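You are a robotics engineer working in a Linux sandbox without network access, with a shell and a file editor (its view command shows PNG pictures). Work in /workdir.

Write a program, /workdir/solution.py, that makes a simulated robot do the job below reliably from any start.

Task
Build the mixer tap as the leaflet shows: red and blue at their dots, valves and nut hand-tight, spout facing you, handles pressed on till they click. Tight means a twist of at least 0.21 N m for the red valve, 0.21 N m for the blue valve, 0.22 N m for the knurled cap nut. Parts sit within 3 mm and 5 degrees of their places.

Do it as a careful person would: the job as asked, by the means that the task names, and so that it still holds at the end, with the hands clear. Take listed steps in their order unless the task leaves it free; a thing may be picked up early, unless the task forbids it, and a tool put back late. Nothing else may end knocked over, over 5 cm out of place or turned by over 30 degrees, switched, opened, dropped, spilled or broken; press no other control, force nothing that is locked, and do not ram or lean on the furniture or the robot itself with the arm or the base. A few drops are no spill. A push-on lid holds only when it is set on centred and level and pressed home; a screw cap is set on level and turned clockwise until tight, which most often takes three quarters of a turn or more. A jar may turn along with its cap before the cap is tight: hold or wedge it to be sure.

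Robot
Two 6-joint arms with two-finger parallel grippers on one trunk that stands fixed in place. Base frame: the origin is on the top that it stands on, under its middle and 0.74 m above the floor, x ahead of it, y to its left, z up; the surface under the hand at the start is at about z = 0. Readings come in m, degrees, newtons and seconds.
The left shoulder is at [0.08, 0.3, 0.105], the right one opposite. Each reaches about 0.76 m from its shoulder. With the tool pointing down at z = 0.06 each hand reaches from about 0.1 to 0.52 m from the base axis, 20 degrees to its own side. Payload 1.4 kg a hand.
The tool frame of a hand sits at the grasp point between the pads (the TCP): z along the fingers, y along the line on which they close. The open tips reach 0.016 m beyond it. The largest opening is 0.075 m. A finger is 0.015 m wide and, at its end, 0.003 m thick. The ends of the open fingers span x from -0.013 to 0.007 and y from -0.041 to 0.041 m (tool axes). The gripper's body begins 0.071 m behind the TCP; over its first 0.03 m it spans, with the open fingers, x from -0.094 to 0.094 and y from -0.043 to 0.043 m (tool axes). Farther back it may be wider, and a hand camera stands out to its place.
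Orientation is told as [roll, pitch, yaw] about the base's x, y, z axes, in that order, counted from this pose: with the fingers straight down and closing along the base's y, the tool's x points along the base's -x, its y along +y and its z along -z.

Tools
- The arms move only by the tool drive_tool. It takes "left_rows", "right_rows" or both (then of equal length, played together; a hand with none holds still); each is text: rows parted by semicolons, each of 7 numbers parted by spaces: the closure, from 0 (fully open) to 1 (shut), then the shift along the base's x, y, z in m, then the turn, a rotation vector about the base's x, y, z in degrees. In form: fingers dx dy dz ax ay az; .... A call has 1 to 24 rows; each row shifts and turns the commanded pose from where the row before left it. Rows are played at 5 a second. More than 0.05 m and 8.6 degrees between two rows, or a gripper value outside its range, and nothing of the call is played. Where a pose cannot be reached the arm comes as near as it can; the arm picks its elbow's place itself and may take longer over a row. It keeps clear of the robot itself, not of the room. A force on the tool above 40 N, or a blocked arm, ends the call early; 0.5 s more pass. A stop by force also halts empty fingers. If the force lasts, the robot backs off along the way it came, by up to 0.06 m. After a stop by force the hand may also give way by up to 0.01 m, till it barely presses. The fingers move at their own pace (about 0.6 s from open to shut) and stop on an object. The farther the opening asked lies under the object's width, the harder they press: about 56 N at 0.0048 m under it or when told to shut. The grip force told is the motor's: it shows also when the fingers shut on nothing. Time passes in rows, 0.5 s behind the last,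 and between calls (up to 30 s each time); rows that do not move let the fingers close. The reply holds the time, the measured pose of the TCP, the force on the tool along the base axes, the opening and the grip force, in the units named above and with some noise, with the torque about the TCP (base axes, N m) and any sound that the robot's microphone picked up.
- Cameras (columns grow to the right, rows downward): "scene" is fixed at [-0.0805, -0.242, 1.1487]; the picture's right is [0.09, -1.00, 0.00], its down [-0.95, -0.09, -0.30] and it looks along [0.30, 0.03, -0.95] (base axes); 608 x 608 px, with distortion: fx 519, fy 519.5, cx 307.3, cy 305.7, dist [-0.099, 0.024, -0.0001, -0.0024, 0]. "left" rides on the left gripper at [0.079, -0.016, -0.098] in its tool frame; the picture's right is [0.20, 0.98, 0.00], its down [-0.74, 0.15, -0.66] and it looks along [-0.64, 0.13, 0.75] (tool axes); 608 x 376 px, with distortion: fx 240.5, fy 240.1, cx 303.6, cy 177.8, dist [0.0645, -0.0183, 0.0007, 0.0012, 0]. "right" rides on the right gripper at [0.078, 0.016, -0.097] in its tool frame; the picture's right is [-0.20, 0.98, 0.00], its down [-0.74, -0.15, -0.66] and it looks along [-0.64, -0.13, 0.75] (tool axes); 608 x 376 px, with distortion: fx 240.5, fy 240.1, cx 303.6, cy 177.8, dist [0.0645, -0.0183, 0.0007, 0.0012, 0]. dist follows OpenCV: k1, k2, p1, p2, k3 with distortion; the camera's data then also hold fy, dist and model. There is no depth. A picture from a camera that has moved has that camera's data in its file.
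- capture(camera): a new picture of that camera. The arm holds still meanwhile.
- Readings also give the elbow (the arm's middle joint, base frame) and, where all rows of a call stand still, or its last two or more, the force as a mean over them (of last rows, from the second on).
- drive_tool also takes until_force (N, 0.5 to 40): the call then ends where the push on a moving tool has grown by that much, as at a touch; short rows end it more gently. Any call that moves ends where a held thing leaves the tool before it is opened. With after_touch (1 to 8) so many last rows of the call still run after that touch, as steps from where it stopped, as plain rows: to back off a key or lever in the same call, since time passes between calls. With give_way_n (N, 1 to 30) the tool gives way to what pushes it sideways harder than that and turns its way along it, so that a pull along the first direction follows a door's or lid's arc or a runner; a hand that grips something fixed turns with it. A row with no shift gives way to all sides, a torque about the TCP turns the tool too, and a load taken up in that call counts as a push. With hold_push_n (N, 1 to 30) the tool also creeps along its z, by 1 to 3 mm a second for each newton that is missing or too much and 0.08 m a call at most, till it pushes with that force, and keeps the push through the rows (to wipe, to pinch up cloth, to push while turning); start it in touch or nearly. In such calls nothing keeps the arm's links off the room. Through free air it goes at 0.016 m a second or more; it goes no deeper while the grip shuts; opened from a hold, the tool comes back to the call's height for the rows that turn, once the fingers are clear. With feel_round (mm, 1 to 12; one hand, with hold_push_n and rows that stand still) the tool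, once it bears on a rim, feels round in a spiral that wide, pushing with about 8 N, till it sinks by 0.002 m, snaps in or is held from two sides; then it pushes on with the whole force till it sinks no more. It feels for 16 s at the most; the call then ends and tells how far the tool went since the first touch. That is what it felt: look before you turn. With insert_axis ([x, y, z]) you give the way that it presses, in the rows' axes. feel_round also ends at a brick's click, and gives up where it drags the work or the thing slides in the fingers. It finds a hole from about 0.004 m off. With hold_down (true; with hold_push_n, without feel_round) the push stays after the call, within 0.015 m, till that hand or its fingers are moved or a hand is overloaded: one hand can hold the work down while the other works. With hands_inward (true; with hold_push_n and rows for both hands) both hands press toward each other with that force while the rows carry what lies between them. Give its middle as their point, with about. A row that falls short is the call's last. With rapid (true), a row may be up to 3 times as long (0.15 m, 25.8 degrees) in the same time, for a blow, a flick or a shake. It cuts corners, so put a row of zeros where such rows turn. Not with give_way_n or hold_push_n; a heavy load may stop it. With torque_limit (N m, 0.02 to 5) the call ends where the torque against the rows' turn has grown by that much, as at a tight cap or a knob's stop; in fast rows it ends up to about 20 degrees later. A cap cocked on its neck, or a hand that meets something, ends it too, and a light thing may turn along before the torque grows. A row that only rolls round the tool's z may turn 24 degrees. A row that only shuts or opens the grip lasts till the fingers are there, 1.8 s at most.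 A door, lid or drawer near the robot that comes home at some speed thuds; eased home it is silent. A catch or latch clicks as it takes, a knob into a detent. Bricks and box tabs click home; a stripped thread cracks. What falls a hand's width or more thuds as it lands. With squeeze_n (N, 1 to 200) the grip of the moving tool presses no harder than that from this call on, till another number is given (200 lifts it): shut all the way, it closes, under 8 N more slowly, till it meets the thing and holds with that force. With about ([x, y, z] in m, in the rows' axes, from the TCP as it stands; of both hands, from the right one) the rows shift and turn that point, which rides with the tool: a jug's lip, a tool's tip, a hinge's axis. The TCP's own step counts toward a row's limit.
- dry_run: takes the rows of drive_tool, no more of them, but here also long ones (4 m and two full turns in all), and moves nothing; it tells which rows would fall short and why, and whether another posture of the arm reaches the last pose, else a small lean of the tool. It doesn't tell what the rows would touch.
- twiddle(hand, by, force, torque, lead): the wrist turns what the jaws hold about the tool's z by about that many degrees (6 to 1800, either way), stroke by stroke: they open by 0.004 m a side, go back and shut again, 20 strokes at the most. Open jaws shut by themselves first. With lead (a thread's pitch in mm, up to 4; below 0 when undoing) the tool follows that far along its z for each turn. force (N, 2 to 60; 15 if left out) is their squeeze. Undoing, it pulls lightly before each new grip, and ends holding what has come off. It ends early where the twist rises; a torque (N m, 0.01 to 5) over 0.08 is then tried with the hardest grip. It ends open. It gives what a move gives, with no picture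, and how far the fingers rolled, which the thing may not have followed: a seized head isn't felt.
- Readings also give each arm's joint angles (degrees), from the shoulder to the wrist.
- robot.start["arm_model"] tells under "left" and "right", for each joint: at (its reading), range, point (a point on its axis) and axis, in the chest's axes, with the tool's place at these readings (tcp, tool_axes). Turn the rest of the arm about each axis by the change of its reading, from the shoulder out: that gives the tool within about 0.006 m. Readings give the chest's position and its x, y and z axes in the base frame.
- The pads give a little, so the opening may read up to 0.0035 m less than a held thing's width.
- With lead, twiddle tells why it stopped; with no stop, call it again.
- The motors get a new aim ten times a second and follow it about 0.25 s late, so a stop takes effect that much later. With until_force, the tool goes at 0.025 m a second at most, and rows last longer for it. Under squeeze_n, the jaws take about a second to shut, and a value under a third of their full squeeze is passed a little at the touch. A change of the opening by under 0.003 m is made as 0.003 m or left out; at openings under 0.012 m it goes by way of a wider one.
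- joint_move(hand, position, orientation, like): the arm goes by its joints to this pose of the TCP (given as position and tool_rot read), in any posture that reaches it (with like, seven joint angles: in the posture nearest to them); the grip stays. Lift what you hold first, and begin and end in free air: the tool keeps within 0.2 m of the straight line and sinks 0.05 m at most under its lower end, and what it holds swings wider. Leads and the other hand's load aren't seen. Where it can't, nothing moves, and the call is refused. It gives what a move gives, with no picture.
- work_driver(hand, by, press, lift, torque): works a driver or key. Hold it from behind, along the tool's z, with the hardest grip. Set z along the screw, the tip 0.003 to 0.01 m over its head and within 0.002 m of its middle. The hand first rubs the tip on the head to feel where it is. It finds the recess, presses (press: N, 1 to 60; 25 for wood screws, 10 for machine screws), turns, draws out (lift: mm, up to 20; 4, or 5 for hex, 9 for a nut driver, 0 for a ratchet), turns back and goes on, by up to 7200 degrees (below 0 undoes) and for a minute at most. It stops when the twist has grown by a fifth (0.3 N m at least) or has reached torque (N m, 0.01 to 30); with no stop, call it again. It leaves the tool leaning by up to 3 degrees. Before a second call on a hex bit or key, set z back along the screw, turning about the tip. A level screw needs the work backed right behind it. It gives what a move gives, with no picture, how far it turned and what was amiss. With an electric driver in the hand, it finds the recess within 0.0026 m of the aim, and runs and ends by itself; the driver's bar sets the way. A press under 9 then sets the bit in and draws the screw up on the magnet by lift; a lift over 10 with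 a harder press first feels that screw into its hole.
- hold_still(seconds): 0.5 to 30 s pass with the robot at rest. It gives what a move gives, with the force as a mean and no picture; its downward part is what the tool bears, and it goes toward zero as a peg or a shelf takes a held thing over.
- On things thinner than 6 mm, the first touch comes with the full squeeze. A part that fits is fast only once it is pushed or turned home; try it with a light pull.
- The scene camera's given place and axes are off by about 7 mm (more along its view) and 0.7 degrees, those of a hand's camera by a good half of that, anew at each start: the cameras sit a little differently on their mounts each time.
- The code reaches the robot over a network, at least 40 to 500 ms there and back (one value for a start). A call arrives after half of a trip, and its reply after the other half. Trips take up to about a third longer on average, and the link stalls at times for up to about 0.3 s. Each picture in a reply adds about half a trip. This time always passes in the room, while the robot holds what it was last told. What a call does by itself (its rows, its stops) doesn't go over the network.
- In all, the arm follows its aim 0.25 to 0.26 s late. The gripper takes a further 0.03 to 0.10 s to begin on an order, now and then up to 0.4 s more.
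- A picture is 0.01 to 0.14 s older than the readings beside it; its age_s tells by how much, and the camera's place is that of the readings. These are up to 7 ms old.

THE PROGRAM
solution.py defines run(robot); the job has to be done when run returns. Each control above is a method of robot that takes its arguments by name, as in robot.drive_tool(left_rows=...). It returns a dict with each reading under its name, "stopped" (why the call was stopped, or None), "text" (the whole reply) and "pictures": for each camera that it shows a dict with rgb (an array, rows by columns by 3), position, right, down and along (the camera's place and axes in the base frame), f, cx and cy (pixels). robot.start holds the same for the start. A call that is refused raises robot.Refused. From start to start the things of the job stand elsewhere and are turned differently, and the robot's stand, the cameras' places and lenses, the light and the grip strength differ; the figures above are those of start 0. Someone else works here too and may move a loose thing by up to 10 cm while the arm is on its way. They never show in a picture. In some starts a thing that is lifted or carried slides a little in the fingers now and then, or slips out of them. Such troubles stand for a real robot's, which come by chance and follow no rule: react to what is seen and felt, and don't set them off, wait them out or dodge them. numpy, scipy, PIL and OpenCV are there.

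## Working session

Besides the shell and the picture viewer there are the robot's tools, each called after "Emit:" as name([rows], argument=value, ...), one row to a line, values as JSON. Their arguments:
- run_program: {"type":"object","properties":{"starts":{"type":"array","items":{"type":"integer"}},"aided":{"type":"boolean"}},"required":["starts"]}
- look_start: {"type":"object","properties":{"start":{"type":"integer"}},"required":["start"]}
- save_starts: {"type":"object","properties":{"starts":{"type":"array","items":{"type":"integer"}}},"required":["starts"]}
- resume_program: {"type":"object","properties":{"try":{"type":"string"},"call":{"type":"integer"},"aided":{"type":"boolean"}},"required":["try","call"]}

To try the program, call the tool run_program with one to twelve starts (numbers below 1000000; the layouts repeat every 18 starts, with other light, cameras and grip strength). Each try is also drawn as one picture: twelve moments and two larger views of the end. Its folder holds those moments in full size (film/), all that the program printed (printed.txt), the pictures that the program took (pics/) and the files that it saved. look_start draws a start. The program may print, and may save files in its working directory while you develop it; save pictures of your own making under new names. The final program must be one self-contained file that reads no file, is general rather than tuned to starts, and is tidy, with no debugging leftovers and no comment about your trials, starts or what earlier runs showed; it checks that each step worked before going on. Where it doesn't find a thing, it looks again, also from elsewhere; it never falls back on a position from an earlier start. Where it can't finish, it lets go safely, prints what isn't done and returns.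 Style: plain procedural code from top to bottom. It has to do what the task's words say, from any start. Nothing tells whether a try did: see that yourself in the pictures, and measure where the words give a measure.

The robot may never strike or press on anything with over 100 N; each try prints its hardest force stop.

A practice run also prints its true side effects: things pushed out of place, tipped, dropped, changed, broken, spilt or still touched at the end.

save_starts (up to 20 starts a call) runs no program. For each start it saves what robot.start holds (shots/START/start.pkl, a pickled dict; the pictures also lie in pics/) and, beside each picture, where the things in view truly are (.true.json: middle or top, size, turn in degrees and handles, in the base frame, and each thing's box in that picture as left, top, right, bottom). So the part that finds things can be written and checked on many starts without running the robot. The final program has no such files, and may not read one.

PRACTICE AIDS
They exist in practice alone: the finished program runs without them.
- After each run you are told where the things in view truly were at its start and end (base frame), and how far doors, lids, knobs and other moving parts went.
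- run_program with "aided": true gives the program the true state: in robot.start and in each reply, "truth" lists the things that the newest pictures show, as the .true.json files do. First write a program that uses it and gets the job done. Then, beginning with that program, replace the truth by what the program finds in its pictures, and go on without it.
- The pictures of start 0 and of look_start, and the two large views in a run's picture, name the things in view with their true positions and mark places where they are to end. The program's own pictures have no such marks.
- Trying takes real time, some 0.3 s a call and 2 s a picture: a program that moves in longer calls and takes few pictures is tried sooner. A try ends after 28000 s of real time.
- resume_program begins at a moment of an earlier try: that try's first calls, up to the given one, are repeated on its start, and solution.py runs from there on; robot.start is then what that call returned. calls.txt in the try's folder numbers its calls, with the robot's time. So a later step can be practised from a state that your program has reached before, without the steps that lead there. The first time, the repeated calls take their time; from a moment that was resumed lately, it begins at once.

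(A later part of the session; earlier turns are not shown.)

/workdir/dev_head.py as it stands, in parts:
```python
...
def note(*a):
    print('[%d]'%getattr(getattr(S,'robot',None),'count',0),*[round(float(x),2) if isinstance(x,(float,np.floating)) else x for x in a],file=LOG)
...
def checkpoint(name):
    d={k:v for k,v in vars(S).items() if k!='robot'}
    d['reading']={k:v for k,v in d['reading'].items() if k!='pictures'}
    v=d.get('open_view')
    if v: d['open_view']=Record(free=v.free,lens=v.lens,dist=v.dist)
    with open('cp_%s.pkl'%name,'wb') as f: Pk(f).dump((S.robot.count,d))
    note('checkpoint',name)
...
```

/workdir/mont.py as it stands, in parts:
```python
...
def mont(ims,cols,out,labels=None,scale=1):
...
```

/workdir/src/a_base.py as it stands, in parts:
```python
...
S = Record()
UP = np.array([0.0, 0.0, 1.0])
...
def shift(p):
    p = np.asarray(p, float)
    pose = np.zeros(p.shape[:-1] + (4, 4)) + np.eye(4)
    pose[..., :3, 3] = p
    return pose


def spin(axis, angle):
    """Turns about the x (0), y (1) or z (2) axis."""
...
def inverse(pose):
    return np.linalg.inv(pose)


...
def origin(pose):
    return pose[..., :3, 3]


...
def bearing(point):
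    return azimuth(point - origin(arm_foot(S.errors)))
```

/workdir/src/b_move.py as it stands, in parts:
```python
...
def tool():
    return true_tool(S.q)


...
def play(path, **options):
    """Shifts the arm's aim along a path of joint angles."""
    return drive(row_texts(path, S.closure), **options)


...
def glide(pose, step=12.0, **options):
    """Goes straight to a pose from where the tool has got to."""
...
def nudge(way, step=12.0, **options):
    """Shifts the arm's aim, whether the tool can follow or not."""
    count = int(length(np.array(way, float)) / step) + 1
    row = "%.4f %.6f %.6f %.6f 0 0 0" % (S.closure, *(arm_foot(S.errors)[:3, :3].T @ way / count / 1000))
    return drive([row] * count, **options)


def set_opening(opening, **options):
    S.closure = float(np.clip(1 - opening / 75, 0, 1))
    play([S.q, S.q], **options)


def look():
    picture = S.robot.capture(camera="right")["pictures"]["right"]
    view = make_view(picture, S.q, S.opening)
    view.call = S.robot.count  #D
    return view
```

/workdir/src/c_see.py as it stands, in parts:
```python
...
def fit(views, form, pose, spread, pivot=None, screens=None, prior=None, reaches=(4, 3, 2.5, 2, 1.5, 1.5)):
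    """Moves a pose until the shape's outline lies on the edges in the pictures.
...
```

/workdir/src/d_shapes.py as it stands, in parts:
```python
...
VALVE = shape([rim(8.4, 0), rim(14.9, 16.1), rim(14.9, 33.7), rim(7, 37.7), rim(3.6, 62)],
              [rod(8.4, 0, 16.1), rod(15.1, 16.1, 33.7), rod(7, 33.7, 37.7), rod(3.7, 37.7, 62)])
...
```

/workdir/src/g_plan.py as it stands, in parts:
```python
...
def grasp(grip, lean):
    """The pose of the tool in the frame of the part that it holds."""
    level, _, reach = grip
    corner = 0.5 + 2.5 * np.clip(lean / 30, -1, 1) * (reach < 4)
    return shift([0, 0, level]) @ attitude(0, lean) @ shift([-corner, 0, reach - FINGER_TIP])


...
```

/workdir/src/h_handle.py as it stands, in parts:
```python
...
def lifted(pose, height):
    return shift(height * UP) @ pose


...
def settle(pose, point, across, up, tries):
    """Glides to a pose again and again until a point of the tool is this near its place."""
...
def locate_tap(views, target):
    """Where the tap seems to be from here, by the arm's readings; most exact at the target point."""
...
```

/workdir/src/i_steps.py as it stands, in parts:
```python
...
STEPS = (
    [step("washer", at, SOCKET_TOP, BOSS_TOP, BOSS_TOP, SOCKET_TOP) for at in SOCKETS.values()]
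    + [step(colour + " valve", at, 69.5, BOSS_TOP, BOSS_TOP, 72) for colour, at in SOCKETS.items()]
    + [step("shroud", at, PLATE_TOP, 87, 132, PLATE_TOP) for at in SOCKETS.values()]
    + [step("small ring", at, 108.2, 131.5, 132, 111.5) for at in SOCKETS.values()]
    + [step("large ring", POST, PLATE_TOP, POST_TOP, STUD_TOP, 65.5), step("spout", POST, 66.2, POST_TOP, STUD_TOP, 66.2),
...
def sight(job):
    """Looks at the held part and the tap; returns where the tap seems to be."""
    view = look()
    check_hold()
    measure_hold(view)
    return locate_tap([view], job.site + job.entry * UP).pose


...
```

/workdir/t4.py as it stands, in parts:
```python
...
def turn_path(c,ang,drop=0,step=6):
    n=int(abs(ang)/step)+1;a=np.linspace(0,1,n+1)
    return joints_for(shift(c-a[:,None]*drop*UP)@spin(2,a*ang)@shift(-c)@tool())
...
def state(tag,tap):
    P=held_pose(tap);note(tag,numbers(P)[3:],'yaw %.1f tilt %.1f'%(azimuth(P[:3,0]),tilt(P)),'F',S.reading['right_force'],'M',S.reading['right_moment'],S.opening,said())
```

```bash
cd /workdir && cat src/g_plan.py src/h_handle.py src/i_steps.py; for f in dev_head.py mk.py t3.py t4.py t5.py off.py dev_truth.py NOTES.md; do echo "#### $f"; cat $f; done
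```

```text
# ---------------------------------------------------------------- choosing a grasp

def grasp(grip, lean):
    """The pose of the tool in the frame of the part that it holds."""
    level, _, reach = grip
    corner = 0.5 + 2.5 * np.clip(lean / 30, -1, 1) * (reach < 4)
    return shift([0, 0, level]) @ attitude(0, lean) @ shift([-corner, 0, reach - FINGER_TIP])


def pose_costs(poses, rise, opening, blocks):
    """How awkward it is to come down by so much to each of these poses of the tool; infinite where it can't be."""
    q = joints_for(poses)
    high = joints_for(shift(rise * UP) @ poses)
    margin = np.minimum(joint_margin(q), joint_margin(high))
    stretch = np.nan_to_num(np.minimum(q[:, 2], high[:, 2]))
    costs = np.full(len(poses), np.inf)
    good = np.flatnonzero((margin > 5) & (stretch > 30))
    if len(good):
        balls = hand_balls(opening)
        balls[:, 3] += np.clip((-balls[:, 2] - 10) / 16, 0, 4)
        room = arm_room(q[good], balls, blocks)
        costs[good] = (np.where(room.min(1) > -0.6, 0, np.inf) + (np.clip(1 - room / 7, 0, 2) ** 2).sum(1) * 4
                       + np.clip(1 - margin[good] / 20, 0, 1) * 2 + np.clip(1 - stretch[good] / 60, 0, 1) * 3
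                       + (q[good, 5] / 130) ** 2 + ((q[good, 4] - 90) / 50) ** 2)
    return costs


def nearby(blocks, point, radius=520):
    return [b for b, gap in zip(blocks, distances(point, blocks)) if gap < (radius if b[7] > 150 else 190)]


def level_frame(pose):
    """The same pose, turned about its own axis until its y axis is level."""
    return pose @ spin(2, azimuth(pose[2, :2])) if 20 < tilt(pose) < 160 else pose


def grasp_plans(item, pose, goals, rise, grips):
    """Ways to take a part from a pose and bring it to one of the goal poses, the easiest first."""
    sort = item.kind
    headings = np.arange(45, 360, 90) if sort.symmetry == 4 else np.arange(0, 360, 10)
    frame = pose if sort.symmetry else level_frame(pose)
    blocks = obstacles(item)
    own = [blocks_of(thing(sort, p))[1:] * (sort.symmetry == 1) for p in (pose, goals[0])]
    there, here = nearby(blocks, origin(pose)) + own[0], nearby(blocks, origin(goals[0])) + own[1]
    plans = []
    for rank, grip in enumerate(grips):
        for lean in np.arange(-175, 180, 7.5 if tilt(pose) < 20 else 10) + 5:
            holds = spin(2, headings) @ grasp(grip, lean)
            picks = frame @ holds
            steep = 180 - tilt(picks)
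            bank = np.degrees(np.arcsin(abs(picks[:, 2, 1])))
            usable = (steep < 62) & (bank < 22)
            if not usable.any() or (180 - tilt(goals @ holds[0])).min() > 75 and not sort.symmetry:
                continue
            holds, picks = holds[usable], picks[usable]
            gaps = (5.5, 3)
            cost = np.array([pose_costs(picks, 45, grip[1] + 2 * gap, there) + 6 / gap for gap in gaps])
            gap = np.take(gaps, cost.argmin(0))
            cost = cost.min(0) + (steep[usable] / 45) ** 2 + (bank[usable] / 12) ** 2 + 2.5 * rank
            choices = np.argsort(cost)[:len(cost) if sort.symmetry == 1 else 1]
            for i in choices[np.isfinite(cost[choices])]:
                places = goals @ holds[i]
                steep_there = 180 - tilt(places)
                total = cost[i] + pose_costs(places, rise, grip[1] + 8, here) + ((steep_there - 8) / 25) ** 2
                if np.isfinite(total.min()):
                    plans.append(Record(cost=total.min(), grip=grip, gap=gap[i], pick=picks[i],
                                        place=places[total.argmin()], lean=lean))
    return sorted(plans, key=lambda plan: plan.cost)


# ---------------------------------------------------------------- taking and placing

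def lifted(pose, height):
    return shift(height * UP) @ pose


def miss(pose, point):
    """How far a point of the tool is from where it would be with the tool at this pose."""
    return carry(tool(), point) - carry(pose, point)


def settle(pose, point, across, up, tries):
    """Glides to a pose again and again until a point of the tool is this near its place."""
    for _ in range(tries):
        glide(pose)
        off = miss(pose, point)
        note("  settle", off)  #D
        if length(off[:2]) < across and abs(off[2]) < up:
            return True
    return False


def inspect(item):
    """Measures a loose thing from where the hand is, and tells whether it is still there."""
    view, sort = look(), item.kind
    upright = tilt(item.pose) < 15
    guesses_near = shift(grid((-4, 4), (-4, 4), [0])) @ item.pose
    found = judge(view, sort, guesses_near, [1.5, 1.5, 8, 5, 5, 1.5] if upright else [4, 4, 8, 5, 5, 3], screens(item))
    move = carry(found.pose, sort.middle) - carry(item.pose, sort.middle)
    note("inspect", sort.name, found.score, found.match, found.share, move, found.x)  #D
    keep(view, "inspect", [(sort.name, found.pose)])  #D
    if found.score < 0.25 or found.share < 0.3:
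        return False
    item.pose = found.pose
    return True


def check_hold():
    if S.held and S.opening < S.grip[1] - 9:
        S.things.remove(S.held)
        S.lost_at, S.held = origin(S.held.pose), None
        raise Failed("a part slipped out of the fingers")


def measure_hold(view):
    """Measures how the part sits between the fingers."""
    sort = S.held.kind
    pivot = view.tool @ shift(carry(S.hold, S.grip[0] * UP))
    prior = view.tool @ S.hold
    slips = pivot @ shift(grid(np.arange(-4, 4.1), [0], np.arange(-4, 4.1, 2))) @ inverse(pivot)
    pose = max((best_pose(view, sort.form, slips @ pivot @ spin(1, turn) @ inverse(pivot) @ prior) for turn in (0, -6, 6)),
               key=lambda best: best[1])[0]
    found = scored(view, sort, fit([view], sort.form, pose, [1.5, 5, 3, 3, 0.3, 3], pivot, None, prior, (3, 2, 1.5, 1.5)), None)
    note("hold", sort.name, found.score, found.match, found.x, S.opening)  #D
    keep(view, "hold", [(sort.name, found.pose)])  #D
    if found.score > 0.2:
        S.hold = inverse(view.tool) @ found.pose
    S.held.pose = view.tool @ S.hold
    return found.score > 0.2


def take(item, plan):
    """Takes a part as planned, after a look from close by, and lifts it."""
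    sort, (level, width, _) = item.kind, plan.grip
    hold = inverse(plan.pick) @ item.pose
    set_opening(width + 2 * plan.gap)
    top = max(b[7] for b in blocks_of(item)[:1 if sort.symmetry == 1 else None])
    hover = min(top + 42 - plan.pick[2, 3], 70)
    note("take", sort.name, "lean", plan.lean, "cost", plan.cost, "gap", plan.gap, joints_for(plan.pick), joints_for(plan.place))  #D
    travel(joints_for(lifted(plan.pick, hover)))
    if not inspect(item):
        S.things.remove(item)
        S.lost_at = origin(item.pose)
        raise Failed("the %s is no longer where it was" % sort.name)
    pick, point = item.pose @ inverse(hold), carry(hold, level * UP)
    settle(lifted(pick, 22), point, 2, 3, 2)
    glide(lifted(pick, 6))
    settle(pick, point, 1.2, 0.7, 3)
    set_opening(0, squeeze_n=sort.squeeze)
    hold = inverse(tool()) @ item.pose
    S.held, S.grip = item, plan.grip
    S.hold = shift([0, -carry(hold, level * UP)[1], 0]) @ hold
    note("gripped", S.opening, S.reading["right_gripper_force"], numbers(S.hold))  #D
    check_hold()
    glide(lifted(tool(), 40), 8)
    check_hold()
    measure_hold(look())


def assembly():
    """The outline of the tap with the parts that are on it."""
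    forms = [(TAP, np.eye(4))] + [(item.kind.form, item.pose) for item in S.things if item.fitted]
    return Record(
        edges=np.concatenate([np.c_[carry(p, f.edges[:, :3]), f.edges[:, 3:] @ p[:3, :3].T] for f, p in forms]),
        sides=np.concatenate([np.c_[carry(p, f.sides[:, :3]), f.sides[:, 3:6] @ p[:3, :3].T, f.sides[:, 6]] for f, p in forms]),
        solids=np.concatenate([moved_solids(f.solids, p) for f, p in forms]), creases=True)


def locate_tap(views, target):
    """Where the tap seems to be from here, by the arm's readings; most exact at the target point."""
    form = assembly()
    hiding = moved_solids(S.held.kind.form.solids, views[-1].tool @ S.hold) if S.held else None
    pose, _ = best_pose(views[-1], form, shift(grid(*[np.arange(-6, 6.1)] * 2, (-3, 0, 3))), hiding)
    found = fit(views, form, pose, [1.5, 1.5, 1.5, 4, 4, 3], shift(target), hiding, np.eye(4))
    found.doubt = np.sqrt(np.diag(np.linalg.inv(found.information + 0.1 * np.eye(6))))
    note("tap", found.match, found.count, found.x, "doubt", found.doubt)  #D
    keep(views[-1], "tap", [("tap", found.pose)])  #D
    return found


def let_go(rise):
    item, S.held = S.held, None
    item.pose = tool() @ S.hold
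    set_opening(min(S.grip[1] + 9, 75))
    glide(lifted(tool(), rise), 10)


# ---------------------------------------------------------------- putting parts on the tap

def step(name, site, seat, entry, clear, stop):
    """Heights of the part's foot: at its seat, where it meets its pin, over the pin's tip, and where it is let go."""
    return Record(kind=KINDS[name], site=np.array([*site, 0.0]), seat=seat, entry=entry, clear=clear, stop=stop)


POST = (0, 0)
STEPS = (
    [step("washer", at, SOCKET_TOP, BOSS_TOP, BOSS_TOP, SOCKET_TOP) for at in SOCKETS.values()]
    + [step(colour + " valve", at, 69.5, BOSS_TOP, BOSS_TOP, 72) for colour, at in SOCKETS.items()]
    + [step("shroud", at, PLATE_TOP, 87, 132, PLATE_TOP) for at in SOCKETS.values()]
    + [step("small ring", at, 108.2, 131.5, 132, 111.5) for at in SOCKETS.values()]
    + [step("large ring", POST, PLATE_TOP, POST_TOP, STUD_TOP, 65.5), step("spout", POST, 66.2, POST_TOP, STUD_TOP, 66.2),
       step("large ring", POST, 115.7, POST_TOP, STUD_TOP, 115.7), step("nut", POST, 119.7, STUD_TOP, STUD_TOP, 122)]
    + [step(colour + " handle", at, 112.2, 131.5, 132, 118) for colour, at in SOCKETS.items()])


def goal_poses(job):
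    yaws = [180] if job.kind.symmetry == 1 else np.arange(0, 360, 10)
    return shift(job.site + job.stop * UP) @ spin(2, yaws)


def hover_height(job):
    return job.clear + 12 - job.stop


def placing_pose(job):
    """The easiest pose of the tool that brings the part, as it is held, to its place."""
    places = goal_poses(job) @ inverse(S.hold)
    blocks = nearby(obstacles(), job.site)
    costs = pose_costs(places, hover_height(job), S.grip[1] + 8, blocks)
    if not np.isfinite(costs.min()):
        raise Failed("the part can't be brought to its place as it is held")
    return places[costs.argmin()]


def sight(job):
    """Looks at the held part and the tap; returns where the tap seems to be."""
    view = look()
    check_hold()
    measure_hold(view)
    return locate_tap([view], job.site + job.entry * UP).pose


def held_pose(tap):
    """The held part's pose in the tap's frame."""
    return inverse(tap) @ tool() @ S.hold


def carry_pose(job, tap, height, offset=(0, 0)):
    """The pose of the tool that holds the part upright with its foot at this height over its place."""
    now = held_pose(tap)
    yaw = 180 if job.kind.symmetry == 1 else azimuth(np.array([now[0, 0] + now[1, 1], now[1, 0] - now[0, 1]]))
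    return tap @ shift(job.site + [*offset, height]) @ spin(2, yaw) @ inverse(S.hold)


#### dev_head.py
# ---- development harness
import pickle,time,traceback,os,io,base64,zlib
np.set_printoptions(precision=2,suppress=True,linewidth=220)
LOG=io.StringIO()
def note(*a):
    print('[%d]'%getattr(getattr(S,'robot',None),'count',0),*[round(float(x),2) if isinstance(x,(float,np.floating)) else x for x in a],file=LOG)
class Spy:
    def __init__(s,robot,count=0): s._r=robot;s.count=count;s.start=robot.start;s.Refused=robot.Refused;s.log=[];s.truth=robot.start.get('truth')
    def __getattr__(s,name):
        def f(**kw):
            r=getattr(s._r,name)(**kw);s.count+=1
            if r.get('truth'): s.truth=r['truth']
            l={k:v for k,v in r.items() if k!='pictures'};l['pictures']={k:{a:b for a,b in c.items() if a!='rgb'} for k,c in (r.get('pictures') or {}).items()}
            s.log.append(dict(n=s.count,name=name,kw=kw,reply=l,errors=getattr(S,'errors',None),foot=getattr(S,'foot_guess',None)));return r
        return f
class Pk(pickle.Pickler):
    def persistent_id(s,o):
        if isinstance(o,Record) and hasattr(o,'grips'): return ('kind',o.name)
        if o is Record: return ('cls','')
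class Un(pickle.Unpickler):
    def persistent_load(s,p): return Record if p[0]=='cls' else {**KINDS,'tray':TRAY,'rest':REST}[p[1]]
def checkpoint(name):
    d={k:v for k,v in vars(S).items() if k!='robot'}
    d['reading']={k:v for k,v in d['reading'].items() if k!='pictures'}
    v=d.get('open_view')
    if v: d['open_view']=Record(free=v.free,lens=v.lens,dist=v.dist)
    with open('cp_%s.pkl'%name,'wb') as f: Pk(f).dump((S.robot.count,d))
    note('checkpoint',name)
def dev_run(robot,body,state=None):
    t0=time.time();c0=time.process_time();count=0
    if state: count,d=Un(io.BytesIO(zlib.decompress(base64.b64decode(state)))).load();vars(S).update(d)
    spy=Spy(robot,count);S.robot=spy
    try: body(spy)
    except Exception: e=traceback.format_exc();note(e);print(e[-900:])
    finally:
        print('calls',spy.count,'real %.0f cpu %.0f'%(time.time()-t0,time.process_time()-c0))
        pickle.dump(spy.log,open('calls.pkl','wb'));open('log.txt','w').write(LOG.getvalue());pickle.dump(KEPT,open('kept.pkl','wb'))
KEPT=[]
def keep(view,tag,items):
    KEPT.append(dict(call=view.call,tag=tag,items=items,hold=getattr(S,'hold',None),held=S.held.kind.name if S.held else None,things=[(i.kind.name,i.pose,i.fitted) for i in S.things]))
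#### mk.py
import sys,glob,base64,zlib
def core(): return ''.join(open(f).read() for f in sorted(glob.glob('/workdir/src/*.py')))
if __name__=='__main__':
    s=core()
    if sys.argv[1]=='final':
        s='\n'.join(l for l in s.split('\n') if not l.rstrip().endswith('#D')).rstrip()+'\n'
    else:
        st=repr(base64.b64encode(zlib.compress(open(sys.argv[2],'rb').read())).decode()) if len(sys.argv)>2 else None
        s+=open('/workdir/dev_head.py').read()+open(sys.argv[1]).read()+f'\ndef run(robot): dev_run(robot,body,{st})\n'
    compile(s,'solution.py','exec');open('/workdir/solution.py','w').write(s)
#### t3.py
def start_up(robot):
    S.closure=0.;S.held=None;S.things=[];S.unknown=85;S.leaflet=leaflet_blocks(shift([190,0,0]),330);S.table_tone=0;take_reading(robot.start)
    raise_hands()
    views=calibrate()
    views+=survey(np.zeros(3),1000,14)
    find_furnishings(views)
    for name,cnt in (('red valve',1),('blue valve',1),('large ring',2),('small ring',2),('washer',2),('spout',1),('red handle',1),('blue handle',1),('shroud',2),('nut',1)):
        if len(add_things(views,KINDS[name],cnt))<cnt: print('missing',name)
    S.unknown=0
    checkpoint('sur')
def body(robot):
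    if not hasattr(S,'q'): start_up(robot)
    item=[i for i in S.things if i.kind.name=='washer'][0]
    goal=shift([0,76,81.4])
    t0=time.time();plans=grasp_plans(item,item.pose,goal@spin(2,np.arange(0,360,10)),35,item.kind.grips);note('plan time',time.time()-t0,[(p.lean,round(p.cost,1)) for p in plans[:6]])
    take(item,plans[0])
    travel(joints_for(lifted(plans[0].place,35)))
    v=look();measure_hold(v);locate_tap([v],origin(goal))
    checkpoint('hov')
#### t4.py
exec(open('/workdir/t3.py').read().split('def body')[0])
def fetch(job):
    best=None
    for item in S.things:
        if item.kind is job.kind and not item.fitted:
            plans=grasp_plans(item,item.pose,goal_poses(job),hover_height(job),item.kind.grips[:2 if 'ring' in item.kind.name or item.kind.name=='washer' else 1])
            if plans and (best is None or plans[0].cost<best[1].cost): best=item,plans[0]
    take(*best)
    travel(joints_for(lifted(placing_pose(job),hover_height(job))))
    return sight(job)
def probe(job,tap,offs,depth=5):
    foot=origin(S.hold)
    for o in offs:
        settle(carry_pose(job,tap,job.entry+4,o),foot,.5,1.2,3)
        glide(carry_pose(job,tap,job.entry+1.5,o))
        a=numbers(held_pose(tap))[3:]-job.site;f0=np.array(S.reading['right_force'])
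        nudge(-(depth+1.5)*UP,3)
        b=numbers(held_pose(tap))[3:]-job.site
        note('probe',o,'from',a-job.entry*UP,'to',b-job.entry*UP,'df',np.array(S.reading['right_force'])-f0,'IN' if b[2]<job.entry-2 else '')
        nudge((depth+5)*UP,3)
def around(job,n=6,dist=170):
    c=job.site+job.seat*UP;q=lookouts();seen,d,eyes=in_sight(q,np.array([c,c+[0,0,job.kind.height],[0,0,60],[0,0,130]]))
    ok=seen.all(1)&(d[:,0]<230);q,eyes=q[ok],eyes[ok];dirs=unit(origin(eyes)-c);got=[]
    for k in range(n):
        b=np.argmin(d[ok][:,0]) if not got else np.argmax(length(dirs[:,None]-np.array(got)).min(1));got.append(dirs[b])
        if try_travel(q[b]): locate_tap([look()],c)
def put(job,tap):
    foot=origin(S.hold);item=S.held
    for o in [(0,0),(0,0),(.8,0),(-.8,0),(0,.8),(0,-.8),(1.5,0),(-1.5,0)]:
        settle(carry_pose(job,tap,job.entry+4,o),foot,.5,1.2,3)
        glide(carry_pose(job,tap,job.entry+1.5,o));a=numbers(held_pose(tap))[3:]-job.site
        depth=min(5,job.entry-job.stop+1)
        nudge(-(depth+1.5)*UP,3)
        b=numbers(held_pose(tap))[3:]-job.site
        note('put',o,'from',a-job.entry*UP,'to',b-job.entry*UP)
        if b[2]<job.entry-depth+2.8: break
        nudge((depth+5)*UP,3)
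    if job.entry-job.stop>5:
        glide(carry_pose(job,tap,job.stop,o),6);note('down',numbers(held_pose(tap))[3:]-job.site,S.reading['right_force'])
    tap=sight(job);note('seen',numbers(held_pose(tap))[3:]-job.site,tilt(held_pose(tap)))
    return tap
def finish(job):
    item=S.held;let_go(40);item.fitted=True;P=item.pose;item.pose=shift(job.site+job.seat*UP)@spin(2,azimuth(P[:3,0]))
    locate_tap([look()],job.site+job.seat*UP)
def turn_path(c,ang,drop=0,step=6):
    n=int(abs(ang)/step)+1;a=np.linspace(0,1,n+1)
    return joints_for(shift(c-a[:,None]*drop*UP)@spin(2,a*ang)@shift(-c)@tool())
def said(): return [l for l in S.reading['text'].split('\n') if not l.startswith(('left','right','chest'))]
def state(tag,tap):
    P=held_pose(tap);note(tag,numbers(P)[3:],'yaw %.1f tilt %.1f'%(azimuth(P[:3,0]),tilt(P)),'F',S.reading['right_force'],'M',S.reading['right_moment'],S.opening,said())
#### t5.py
exec(open('/workdir/t4.py').read())
def body(robot):
    job=STEPS[2];tap=sight(job);c=origin(tap@shift(job.site))
    set_opening(42);item=S.held;S.held=None;item.fitted=True;item.pose=shift(job.site+74.3*UP)
    G=lambda tap:tap@shift(job.site+73*UP)@spin(2,bearing(job.site))@grasp((25,30,6),0)
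    glide(lifted(G(tap),10));tap=locate_tap([look()],job.site+100*UP).pose
    settle(G(tap),np.zeros(3),.7,.7,3)
    checkpoint('tw')
    for k in range(2):
        take_reading(robot.twiddle(hand='right',by=1080,force=20,torque=.3,lead=1.5));note(said(),S.q,S.reading['right_moment'],origin(inverse(tap)@tool()))
    set_opening(0,squeeze_n=50);S.held=item;S.hold=inverse(tool())@tap@shift(job.site+72*UP)
    tap=sight(job);state('seen',tap)
    for k in range(8): play(turn_path(c,-3));state('turn',tap)
    for k in range(6): play(turn_path(c,3));state('back',tap)
    tap=sight(job);state('seen',tap)
#### off.py
# offline helpers: exec(open('off.py').read())
import mk,sys,json,glob
exec(compile(mk.core()+open('/workdir/dev_head.py').read(),'core','exec'))
from mont import mont
LOG=sys.stdout
def calls(run): return {c['n']:c for c in pickle.load(open(f'/workdir/runs/{run}/calls.pkl','rb'))}
def restore(run,name):
    S.held=None;S.things=[];S.unknown=85;S.leaflet=leaflet_blocks(shift([190,0,0]),330);S.table_tone=0
    n,d=Un(open(f'/workdir/runs/{run}/cp_{name}.pkl','rb')).load();vars(S).update(d);return n
def load_view(run,n,C=None):
    C=C or calls(run);k=n
    while 'right_position' not in C[k]['reply']: k-=1
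    take_reading(C[k]['reply']);pic=dict(C[n]['reply']['pictures']['right']);fs=sorted(glob.glob(f'/workdir/runs/{run}/pics/*_right.png'),key=lambda f:int(f.split('/')[-1].split('_')[0]));sh=shots(C);pic['rgb']=cv2.imread(fs[len(fs)-len(sh)+sh.index(n)])[:,:,::-1]
    v=make_view(pic,S.q,S.opening);v.call=n;return v
def shots(C): return [n for n,c in C.items() if c['name']=='capture' and 'right' in c['reply']['pictures']]
def overlay(v,items,ctr=None,half=70,scale=4,gamma=.7,mask=False):
    im=((v.rgb/255.)**gamma*255).astype('uint8')
    if mask: im[v.free==0]//=2
    if ctr is None: o=np.zeros(2)
    else:
        m=np.clip(project(v,np.array(ctr,float)),-200,800).astype(int);o=m-half;im=np.pad(im,((400,600),(400,400),(0,0)))[o[1]+400:o[1]+400+2*half,o[0]+400:o[0]+400+2*half]
    im=cv2.resize(im,None,fx=scale,fy=scale,interpolation=cv2.INTER_CUBIC)
    for k,(form,pose,*scr) in enumerate(items):
        for u in (project(v,seen_outline(v,form,pose,scr[0] if scr else None)[0])-o+.5)*scale-.5: cv2.circle(im,(int(round(u[0])),int(round(u[1]))),1 if scale>1.5 else 0,[(0,255,0),(255,0,255),(0,255,255),(255,255,0)][k%4],-1)
    return im
def kept(run,sel=lambda k:True,half=80,scale=2.5,cols=4,dots=True,out='v/a.png'):
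    C=calls(run);ims=[];lab=[]
    for k in pickle.load(open(f'/workdir/runs/{run}/kept.pkl','rb')):
        if not sel(k): continue
        v=kept_view(run,k,C);items=[(assembly() if n=='tap' else KINDS[n].form,p) for n,p in k['items']]
        n,p=k['items'][0]
        ims.append(overlay(v,items*dots,None,scale=1.3)[:340] if n=='tap' and half<100 else overlay(v,items*dots,carry(p,[0,0,90] if n=='tap' else KINDS[n].middle),half,scale));lab.append('%d %s'%(k['call'],k['tag']))
    mont(ims,cols,out,lab)
def kept_view(run,k,C):
    S.errors=C[k['call']]['errors'];S.foot_guess=C[k['call']]['foot'];AK={**KINDS,'tray':TRAY,'rest':REST}
    S.things=[Record(kind=AK[n],pose=p,fitted=f) for n,p,f in k['things']];return load_view(run,k['call'],C)
def fit_dims(build,x0,obs,free=None,reaches=(4,3,2,1.5,1.5,1.2,1.2),sx=1.0):
    """obs: list of [view,pose,spread,hiding]; joint fit of dimensions and poses"""
    x=np.array(x0,float);free=list(range(len(x))) if free is None else free;pri=[o[1] for o in obs]
    for reach in reaches:
        H=np.eye(len(free))/sx**2;g=(np.array(x0,float)-x)[free]/sx**2;form=build(x);res=[]
        for o,p0 in zip(obs,pri):
            v=o[0];f=fit([v],form,o[1],o[2],None,o[3],p0,(reach,reach));o[1]=f.pose
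            P,W=seen_outline(v,form,f.pose,o[3])
            if len(P)<8: continue
            uv,n=normals(v,P,W);gap,w=nearest_edges(v,uv,n,reach);res+=list(gap[w>.5]);w=w/(1+(3*gap/reach)**2)/.6
            J=[]
            for i in free:
                y=x.copy();y[i]+=.002;Q=seen_outline(v,build(y),f.pose,o[3])[0]
                d=length(P[:,None]-Q[None]);k=d.argmin(1);J.append(((project(v,Q[k])-uv)*n).sum(1)/.002*(d.min(1)<.02))
            piv=shift(origin(f.pose));K=((project(v,carry(piv@motion(.01*np.eye(6))@inverse(piv),P))-uv)*n).sum(2)/.01
            J=np.array(J);A=np.linalg.inv((K*w)@K.T+np.diag(1/np.array(o[2],float)**2));B=(J*w)@K.T
            H+=(J*w)@J.T-B@A@B.T;g+=J@(w*gap)
        x[free]+=np.linalg.solve(H,g)
    print('dims',x,'sd',np.sqrt(np.diag(np.linalg.inv(H))),'median gap',np.median(np.abs(res)).round(2),len(res));return x
#### dev_truth.py
NAMES={'black sealing washer':'washer','valve shroud':'shroud','small white ring':'small ring','large white ring':'large ring','swivel spout':'spout','red valve':'red valve','blue valve':'blue valve','red-capped handle':'red handle','blue-capped handle':'blue handle','knurled cap nut':'nut'}
def tap_in_base():
    f=origin(ARM_FOOT)-origin(arm_foot(S.errors));return np.array([348 if f[0]>323 else 298,round(f[1]/50)*50,0])
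def truth_things(truth):
    out=[];tap=tap_in_base()
    for t in truth:
        if t['name'] in NAMES: out.append((NAMES[t['name']],np.array(t['centre'])*1e3-tap,t['yaw'],t['tilt'],np.array(t['foot_top_z'])*1e3))
    return out
#### NOTES.md
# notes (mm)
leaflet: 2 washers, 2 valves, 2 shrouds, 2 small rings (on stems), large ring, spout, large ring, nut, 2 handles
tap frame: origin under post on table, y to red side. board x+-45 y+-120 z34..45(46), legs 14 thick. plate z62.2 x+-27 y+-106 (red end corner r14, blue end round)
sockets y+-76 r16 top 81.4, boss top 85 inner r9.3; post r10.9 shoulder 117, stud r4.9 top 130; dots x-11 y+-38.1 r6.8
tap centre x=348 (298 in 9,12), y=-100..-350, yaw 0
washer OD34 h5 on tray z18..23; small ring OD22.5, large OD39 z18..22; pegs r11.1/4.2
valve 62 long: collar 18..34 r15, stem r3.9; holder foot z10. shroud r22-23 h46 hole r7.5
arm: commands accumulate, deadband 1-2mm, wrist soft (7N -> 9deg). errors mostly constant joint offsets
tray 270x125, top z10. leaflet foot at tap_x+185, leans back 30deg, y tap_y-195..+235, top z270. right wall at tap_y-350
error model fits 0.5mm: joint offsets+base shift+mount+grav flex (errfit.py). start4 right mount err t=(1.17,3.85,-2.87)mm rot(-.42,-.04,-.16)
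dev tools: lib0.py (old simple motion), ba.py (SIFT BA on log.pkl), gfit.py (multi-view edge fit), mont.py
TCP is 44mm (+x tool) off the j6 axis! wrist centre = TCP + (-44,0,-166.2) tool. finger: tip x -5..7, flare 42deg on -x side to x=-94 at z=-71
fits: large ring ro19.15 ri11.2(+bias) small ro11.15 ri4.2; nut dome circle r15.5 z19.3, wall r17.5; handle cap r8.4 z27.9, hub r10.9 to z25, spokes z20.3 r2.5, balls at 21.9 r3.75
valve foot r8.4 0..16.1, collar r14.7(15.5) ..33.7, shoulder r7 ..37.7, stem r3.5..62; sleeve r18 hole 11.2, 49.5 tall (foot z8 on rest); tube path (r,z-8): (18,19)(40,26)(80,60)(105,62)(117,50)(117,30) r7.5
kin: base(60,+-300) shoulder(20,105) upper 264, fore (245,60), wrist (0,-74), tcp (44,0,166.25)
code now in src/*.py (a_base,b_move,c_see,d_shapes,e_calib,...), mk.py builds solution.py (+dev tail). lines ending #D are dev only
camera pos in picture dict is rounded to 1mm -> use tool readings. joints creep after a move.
```

```bash
cd /workdir && ls runs/014_start4 runs/014_start4/pics | tail -30 && cat runs/014_start4/log.txt | cut -c1-420 | head -40; ls runs/014_start4/film; cat mont.py
```

```text
runs/014_start4:
calls.pkl
calls.txt
cp_tw.pkl
film
film.png
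kept.pkl
log.txt
pics
printed.txt
solution.py

runs/014_start4/pics:
279_right.json
279_right.png
280_right.json
280_right.png
283_right.json
283_right.png
292_right.json
292_right.png
307_right.json
307_right.png
[246] hold red valve 0.53 0.81 [ 0.02  0.06 -0.06  0.06 -0.03 -0.02] 30.0
[246] tap 0.78 259 [ 0.03 -0.08  0.36 -0.42 -0.02  0.31] doubt [0.07 0.14 0.12 0.1  0.04 0.09]
[249] tap 0.85 407 [-0.19  0.06 -0.12 -0.52 -1.6   0.55] doubt [0.06 0.09 0.05 0.07 0.04 0.12]
[250]   settle [0.4  1.09 1.7 ]
[251]   settle [ 0.2   0.88 -1.  ]
[252]   settle [ 0.01  0.68 -1.01]
[252] checkpoint tw
[253] ['t: 402.9', 'fingers rolled: 120.0', 'strokes: 5'] [ 31.69  18.85  89.22  73.48  90.23 108.1 ] [-0.01, -0.03, -0.01] [-0.85 78.8  94.85]
[254] ['t: 476.3', 'fingers rolled: 44.0', 'strokes: 3'] [31.38 22.29 85.25 69.77 89.79 85.59] [-0.17, 0.05, 0.14] [12.3  87.75 92.38]
[256] hold red valve 0.52 0.66 [ 0.06 -0.19 -0.   -1.5   0.41 -0.83] 32.1
[256] tap 0.74 147 [-1.68 -0.43 -0.54  0.63 -1.1  -1.51] doubt [0.39 0.22 0.21 0.14 0.23 0.48]
[256] seen [ 0.04 74.68 74.85] yaw 0.4 tilt 1.4 F [-2.1, -0.1, -0.2] M [0.03, -0.02, -0.04] 32.1 ['t: 478.1']
[257] turn [ 0.43 75.22 74.59] yaw -2.2 tilt 1.4 F [0.6, -0.3, -0.1] M [0.0, -0.02, -0.03] 32.1 ['t: 479.0']
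[258] turn [ 0.31 75.01 74.49] yaw -4.9 tilt 1.4 F [0.0, 0.4, 1.2] M [0.0, -0.06, 0.03] 32.1 ['t: 479.8']
[259] turn [ 0.06 75.17 74.6 ] yaw -6.0 tilt 1.5 F [1.1, 0.1, 1.3] M [0.07, -0.02, 0.34] 32.1 ['t: 480.6']
[260] turn [-0.07 75.13 74.6 ] yaw -7.8 tilt 1.6 F [1.8, -0.3, -0.2] M [0.05, 0.02, 0.52] 32.4 ['t: 481.4']
[261] turn [ 0.02 75.25 74.65] yaw -10.1 tilt 1.3 F [2.2, 0.4, 2.8] M [-0.16, 0.12, 0.66] 32.4 ['t: 482.1']
[262] turn [-0.38 75.54 74.57] yaw -12.6 tilt 1.3 F [1.6, -0.2, 2.8] M [-0.27, 0.19, 0.86] 32.7 ['t: 482.9']
[263] turn [-0.66 75.96 74.49] yaw -15.0 tilt 1.4 F [2.2, 0.4, 1.3] M [-0.29, 0.35, 0.89] 32.7 ['t: 483.7']
[264] turn [-0.76 75.45 74.41] yaw -18.9 tilt 1.2 F [-1.5, -0.1, 0.4] M [0.1, -0.35, 0.52] 32.7 ['t: 484.5']
[265] back [-0.84 75.45 74.31] yaw -18.7 tilt 1.2 F [-3.8, -1.3, -0.1] M [0.2, -0.57, 0.11] 32.7 ['t: 485.2']
[266] back [-0.62 75.37 74.39] yaw -18.3 tilt 1.3 F [-4.3, -1.1, 0.5] M [0.27, -0.64, -0.27] 32.7 ['t: 486.0']
[267] back [-0.43 75.47 74.38] yaw -17.5 tilt 1.4 F [-5.7, -1.6, 0.0] M [0.23, -0.7, -0.49] 32.7 ['t: 486.9']
[268] back [-0.24 75.07 74.56] yaw -16.2 tilt 1.5 F [-2.1, 1.1, 0.4] M [-0.07, 0.12, -0.58] 32.7 ['t: 487.7']
[269] back [-1.15 75.44 74.44] yaw -11.1 tilt 1.4 F [-4.6, -3.0, 0.0] M [0.09, -0.42, -0.46] 32.7 ['t: 488.6']
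[270] back [-0.29 74.9  74.69] yaw -7.3 tilt 1.5 F [-0.7, 0.1, -0.4] M [0.02, -0.09, -0.16] 32.4 ['t: 489.3']
[271] hold red valve 0.5 0.76 [-0.41 -0.33 -0.01  0.78  0.13 -0.4 ] 32.4
[271] tap 0.84 128 [ 1.46  0.36  0.21  0.39 -1.7  -1.05] doubt [0.45 0.15 0.24 0.1  0.2  0.34]
[271] seen [ 0.02 75.65 74.68] yaw -8.0 tilt 2.0 F [-0.7, 0.1, -0.4] M [0.02, -0.09, -0.16] 32.4 ['t: 489.3']
00_309s.png
01_309s.png
02_403s.png
03_403s.png
04_403s.png
05_403s.png
06_476s.png
07_476s.png
08_476s.png
09_476s.png
10_489s.png
11_489s.png
import pickle,sys,cv2,numpy as np
def mont(ims,cols,out,labels=None,scale=1):
    o=[]
    for i,im in enumerate(ims):
        im=np.ascontiguousarray(im.copy())
        if scale!=1: im=cv2.resize(im,None,fx=scale,fy=scale,interpolation=cv2.INTER_CUBIC if scale>1 else cv2.INTER_AREA)
        if labels: cv2.putText(im,str(labels[i]),(4,im.shape[0]-6),0,0.55,(255,255,0),2)
        o.append(im)
    H=max(i.shape[0] for i in o);W=max(i.shape[1] for i in o)
    o=[np.pad(i,((0,H-i.shape[0]),(0,W-i.shape[1]),(0,0))) for i in o]
    while len(o)%cols: o.append(np.zeros_like(o[0]))
    cv2.imwrite(out,np.vstack([np.hstack(o[i:i+cols]) for i in range(0,len(o),cols)])[:,:,::-1])
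if __name__=='__main__':
    L=pickle.load(open(sys.argv[1],'rb')); idx=eval(sys.argv[2])
    mont([L[i]['pic']['rgb'] for i in idx],3,'v/a.png',[f"{i} {L[i]['tag']}" for i in idx],float(sys.argv[3]) if len(sys.argv)>3 else 1)
```

View /workdir/start0/pics/000_scene.png

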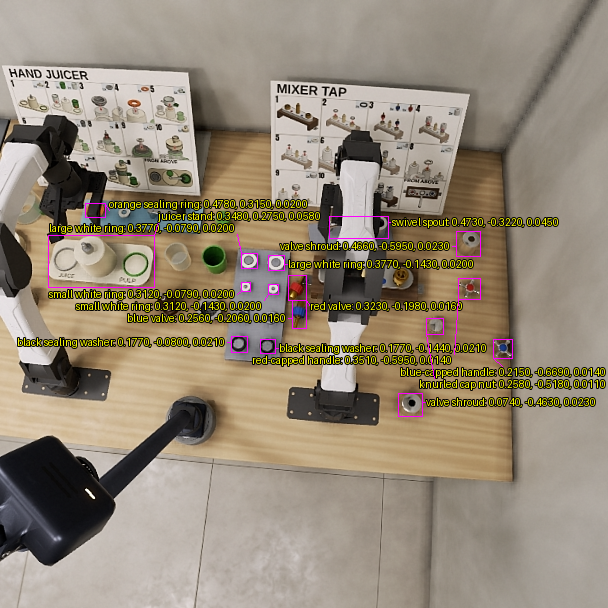

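```bash
cd /workdir && cat > t.py <<'E'
import cv2,numpy as np
from mont import mont
ims=[cv2.imread(f'runs/014_start4/pics/{n}_right.png')[:,:,::-1] for n in (280,283,292,307)]
ims=[((i[90:290,170:430]/255.)**.7*255).astype('uint8') for i in ims]
mont(ims,2,'v/a.png',[280,283,292,307],2.6)
E
python t.py
```

```text
(no output)
```

View /workdir/v/a.png

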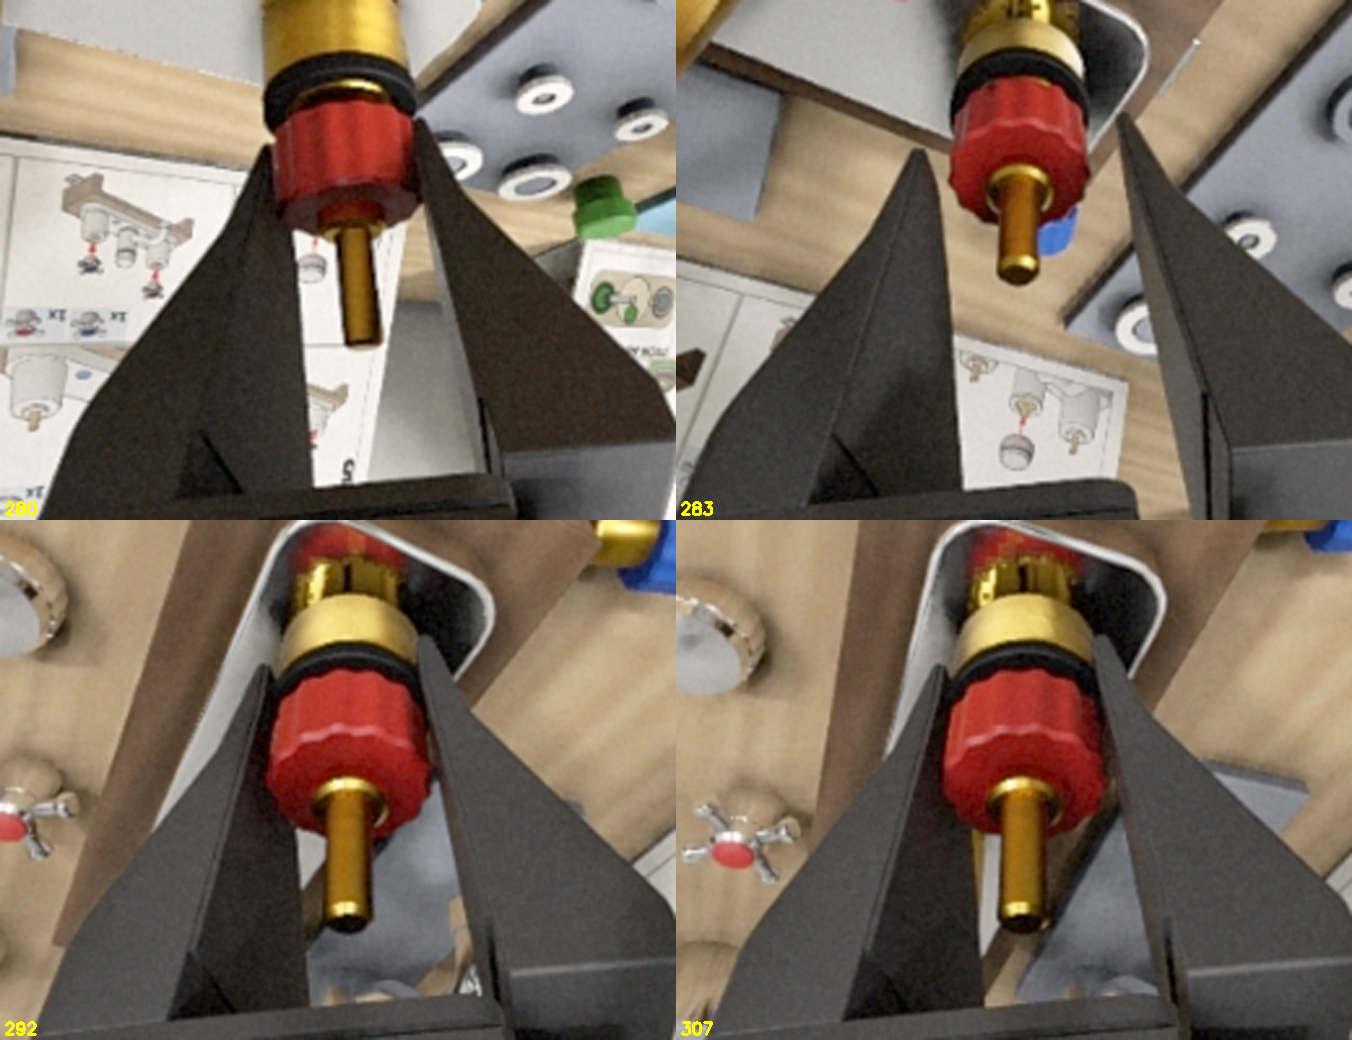

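```bash
cd /workdir && cat > t6.py <<'E'
exec(open('/workdir/t4.py').read())
def body(robot):
    job=STEPS[2];tap=sight(job)
    set_opening(42);item=S.held;S.held=None;item.fitted=True;z=74.3;item.pose=shift(job.site+z*UP)
    grip=(26,30,4)
    G=lambda tap,h,z:tap@shift(job.site+z*UP)@spin(2,bearing(job.site)+h)@grasp(grip,0)
    glide(lifted(G(tap,0,z),3))
    play(turn_path(origin(tap@shift(job.site)),85,0,7))
    for k in range(12):
        v=look();tap=locate_tap([v],job.site+100*UP).pose
        f=fit([v],VALVE,tap@item.pose,[.3,.3,.1,.3,.3,2]);z=(inverse(tap)@f.pose)[2,3];item.pose=shift(job.site+z*UP);note('valve z',z,f.match)
        settle(G(tap,85,z),np.zeros(3),.8,.8,2)
        set_opening(0,squeeze_n=40);S.hold=inverse(tool())@tap@item.pose;state('grip',tap)
        c=origin(tap@shift(job.site))
        nudge(-1.5*UP)
        ok=True
        for j in range(2):
            ok=play(turn_path(c,-85,.3,6),torque_limit=.25);state('turn',tap)
            if not ok: break
        if not ok:
            checkpoint('tight');break
        set_opening(42)
        play(turn_path(c,170,0,7.5))
    for k in range(14): play(turn_path(c,-3));state('more',tap)
    look()
E
python mk.py t6.py runs/012_start4/cp_v.pkl
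```

```text
(no output)
```

Emit:
resume_program(try="012_start4", call=245)

```text
start 4: the program ran to its end; ended at 434 s after 74 calls; force stops 0; side effects: mx valve0 is still touched; picture: runs/015_start4/film.png
truly, at the start (base frame, m): black sealing washer middle [0.26, 0.122, 0.021], turned -91.0 degrees; valve shroud middle [0.176, -0.354, 0.023], turned 92.0 degrees; small white ring middle [0.395, 0.119, 0.02], turned -91.0 degrees; large white ring middle [0.46, 0.117, 0.02], turned -91.0 degrees; black sealing washer middle [0.259, 0.058, 0.021], turned -91.0 degrees; valve shroud middle [0.258, -0.364, 0.023], turned -134.0 degrees; small white ring middle [0.394, 0.055, 0.02], turned -91.0 degrees; large white ring middle [0.459, 0.053, 0.02], turned -91.0 degrees; swivel spout middle [0.458, -0.244, 0.045], turned -178.0 degrees; red valve middle [0.327, 0.12, 0.041], turned -91.0 degrees; red-capped handle middle [0.273, -0.222, 0.014], turned 36.0 degrees; blue valve middle [0.431, -0.025, 0.016], turned -160.0 degrees; blue-capped handle middle [0.348, -0.344, 0.014], turned 144.0 degrees; knurled cap nut middle [0.255, -0.135, 0.011], turned 129.0 degrees; clear juice cup middle [0.368, 0.285, 0.026], turned -90.0 degrees; crank middle [0.478, 0.329, 0.039], turned -90.0 degrees
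truly, at the end (base frame, m): black sealing washer middle [0.348, -0.226, 0.084], turned -163.0 degrees; valve shroud middle [0.176, -0.354, 0.023], turned 92.0 degrees; small white ring middle [0.395, 0.119, 0.02], turned -91.0 degrees; large white ring middle [0.46, 0.117, 0.02], turned -91.0 degrees; black sealing washer middle [0.347, -0.074, 0.084], turned -162.0 degrees; small white ring middle [0.394, 0.055, 0.02], turned -91.0 degrees; large white ring middle [0.459, 0.053, 0.02], turned -91.0 degrees; swivel spout middle [0.458, -0.244, 0.045], turned -178.0 degrees; red valve middle [0.348, -0.074, 0.101], turned -128.0 degrees; red-capped handle middle [0.273, -0.222, 0.014], turned 36.0 degrees; blue valve middle [0.431, -0.025, 0.016], turned -160.0 degrees; blue-capped handle middle [0.348, -0.344, 0.014], turned 144.0 degrees; knurled cap nut middle [0.255, -0.135, 0.011], turned 129.0 degrees; grey parts board middle [0.359, 0.088, 0.011], turned -91.0 degrees; clear juice cup middle [0.368, 0.285, 0.026], turned -90.0 degrees; juicer stand middle [0.348, 0.475, 0.058], turned -90.0 degrees
calls 319 real 164 cpu 1
```

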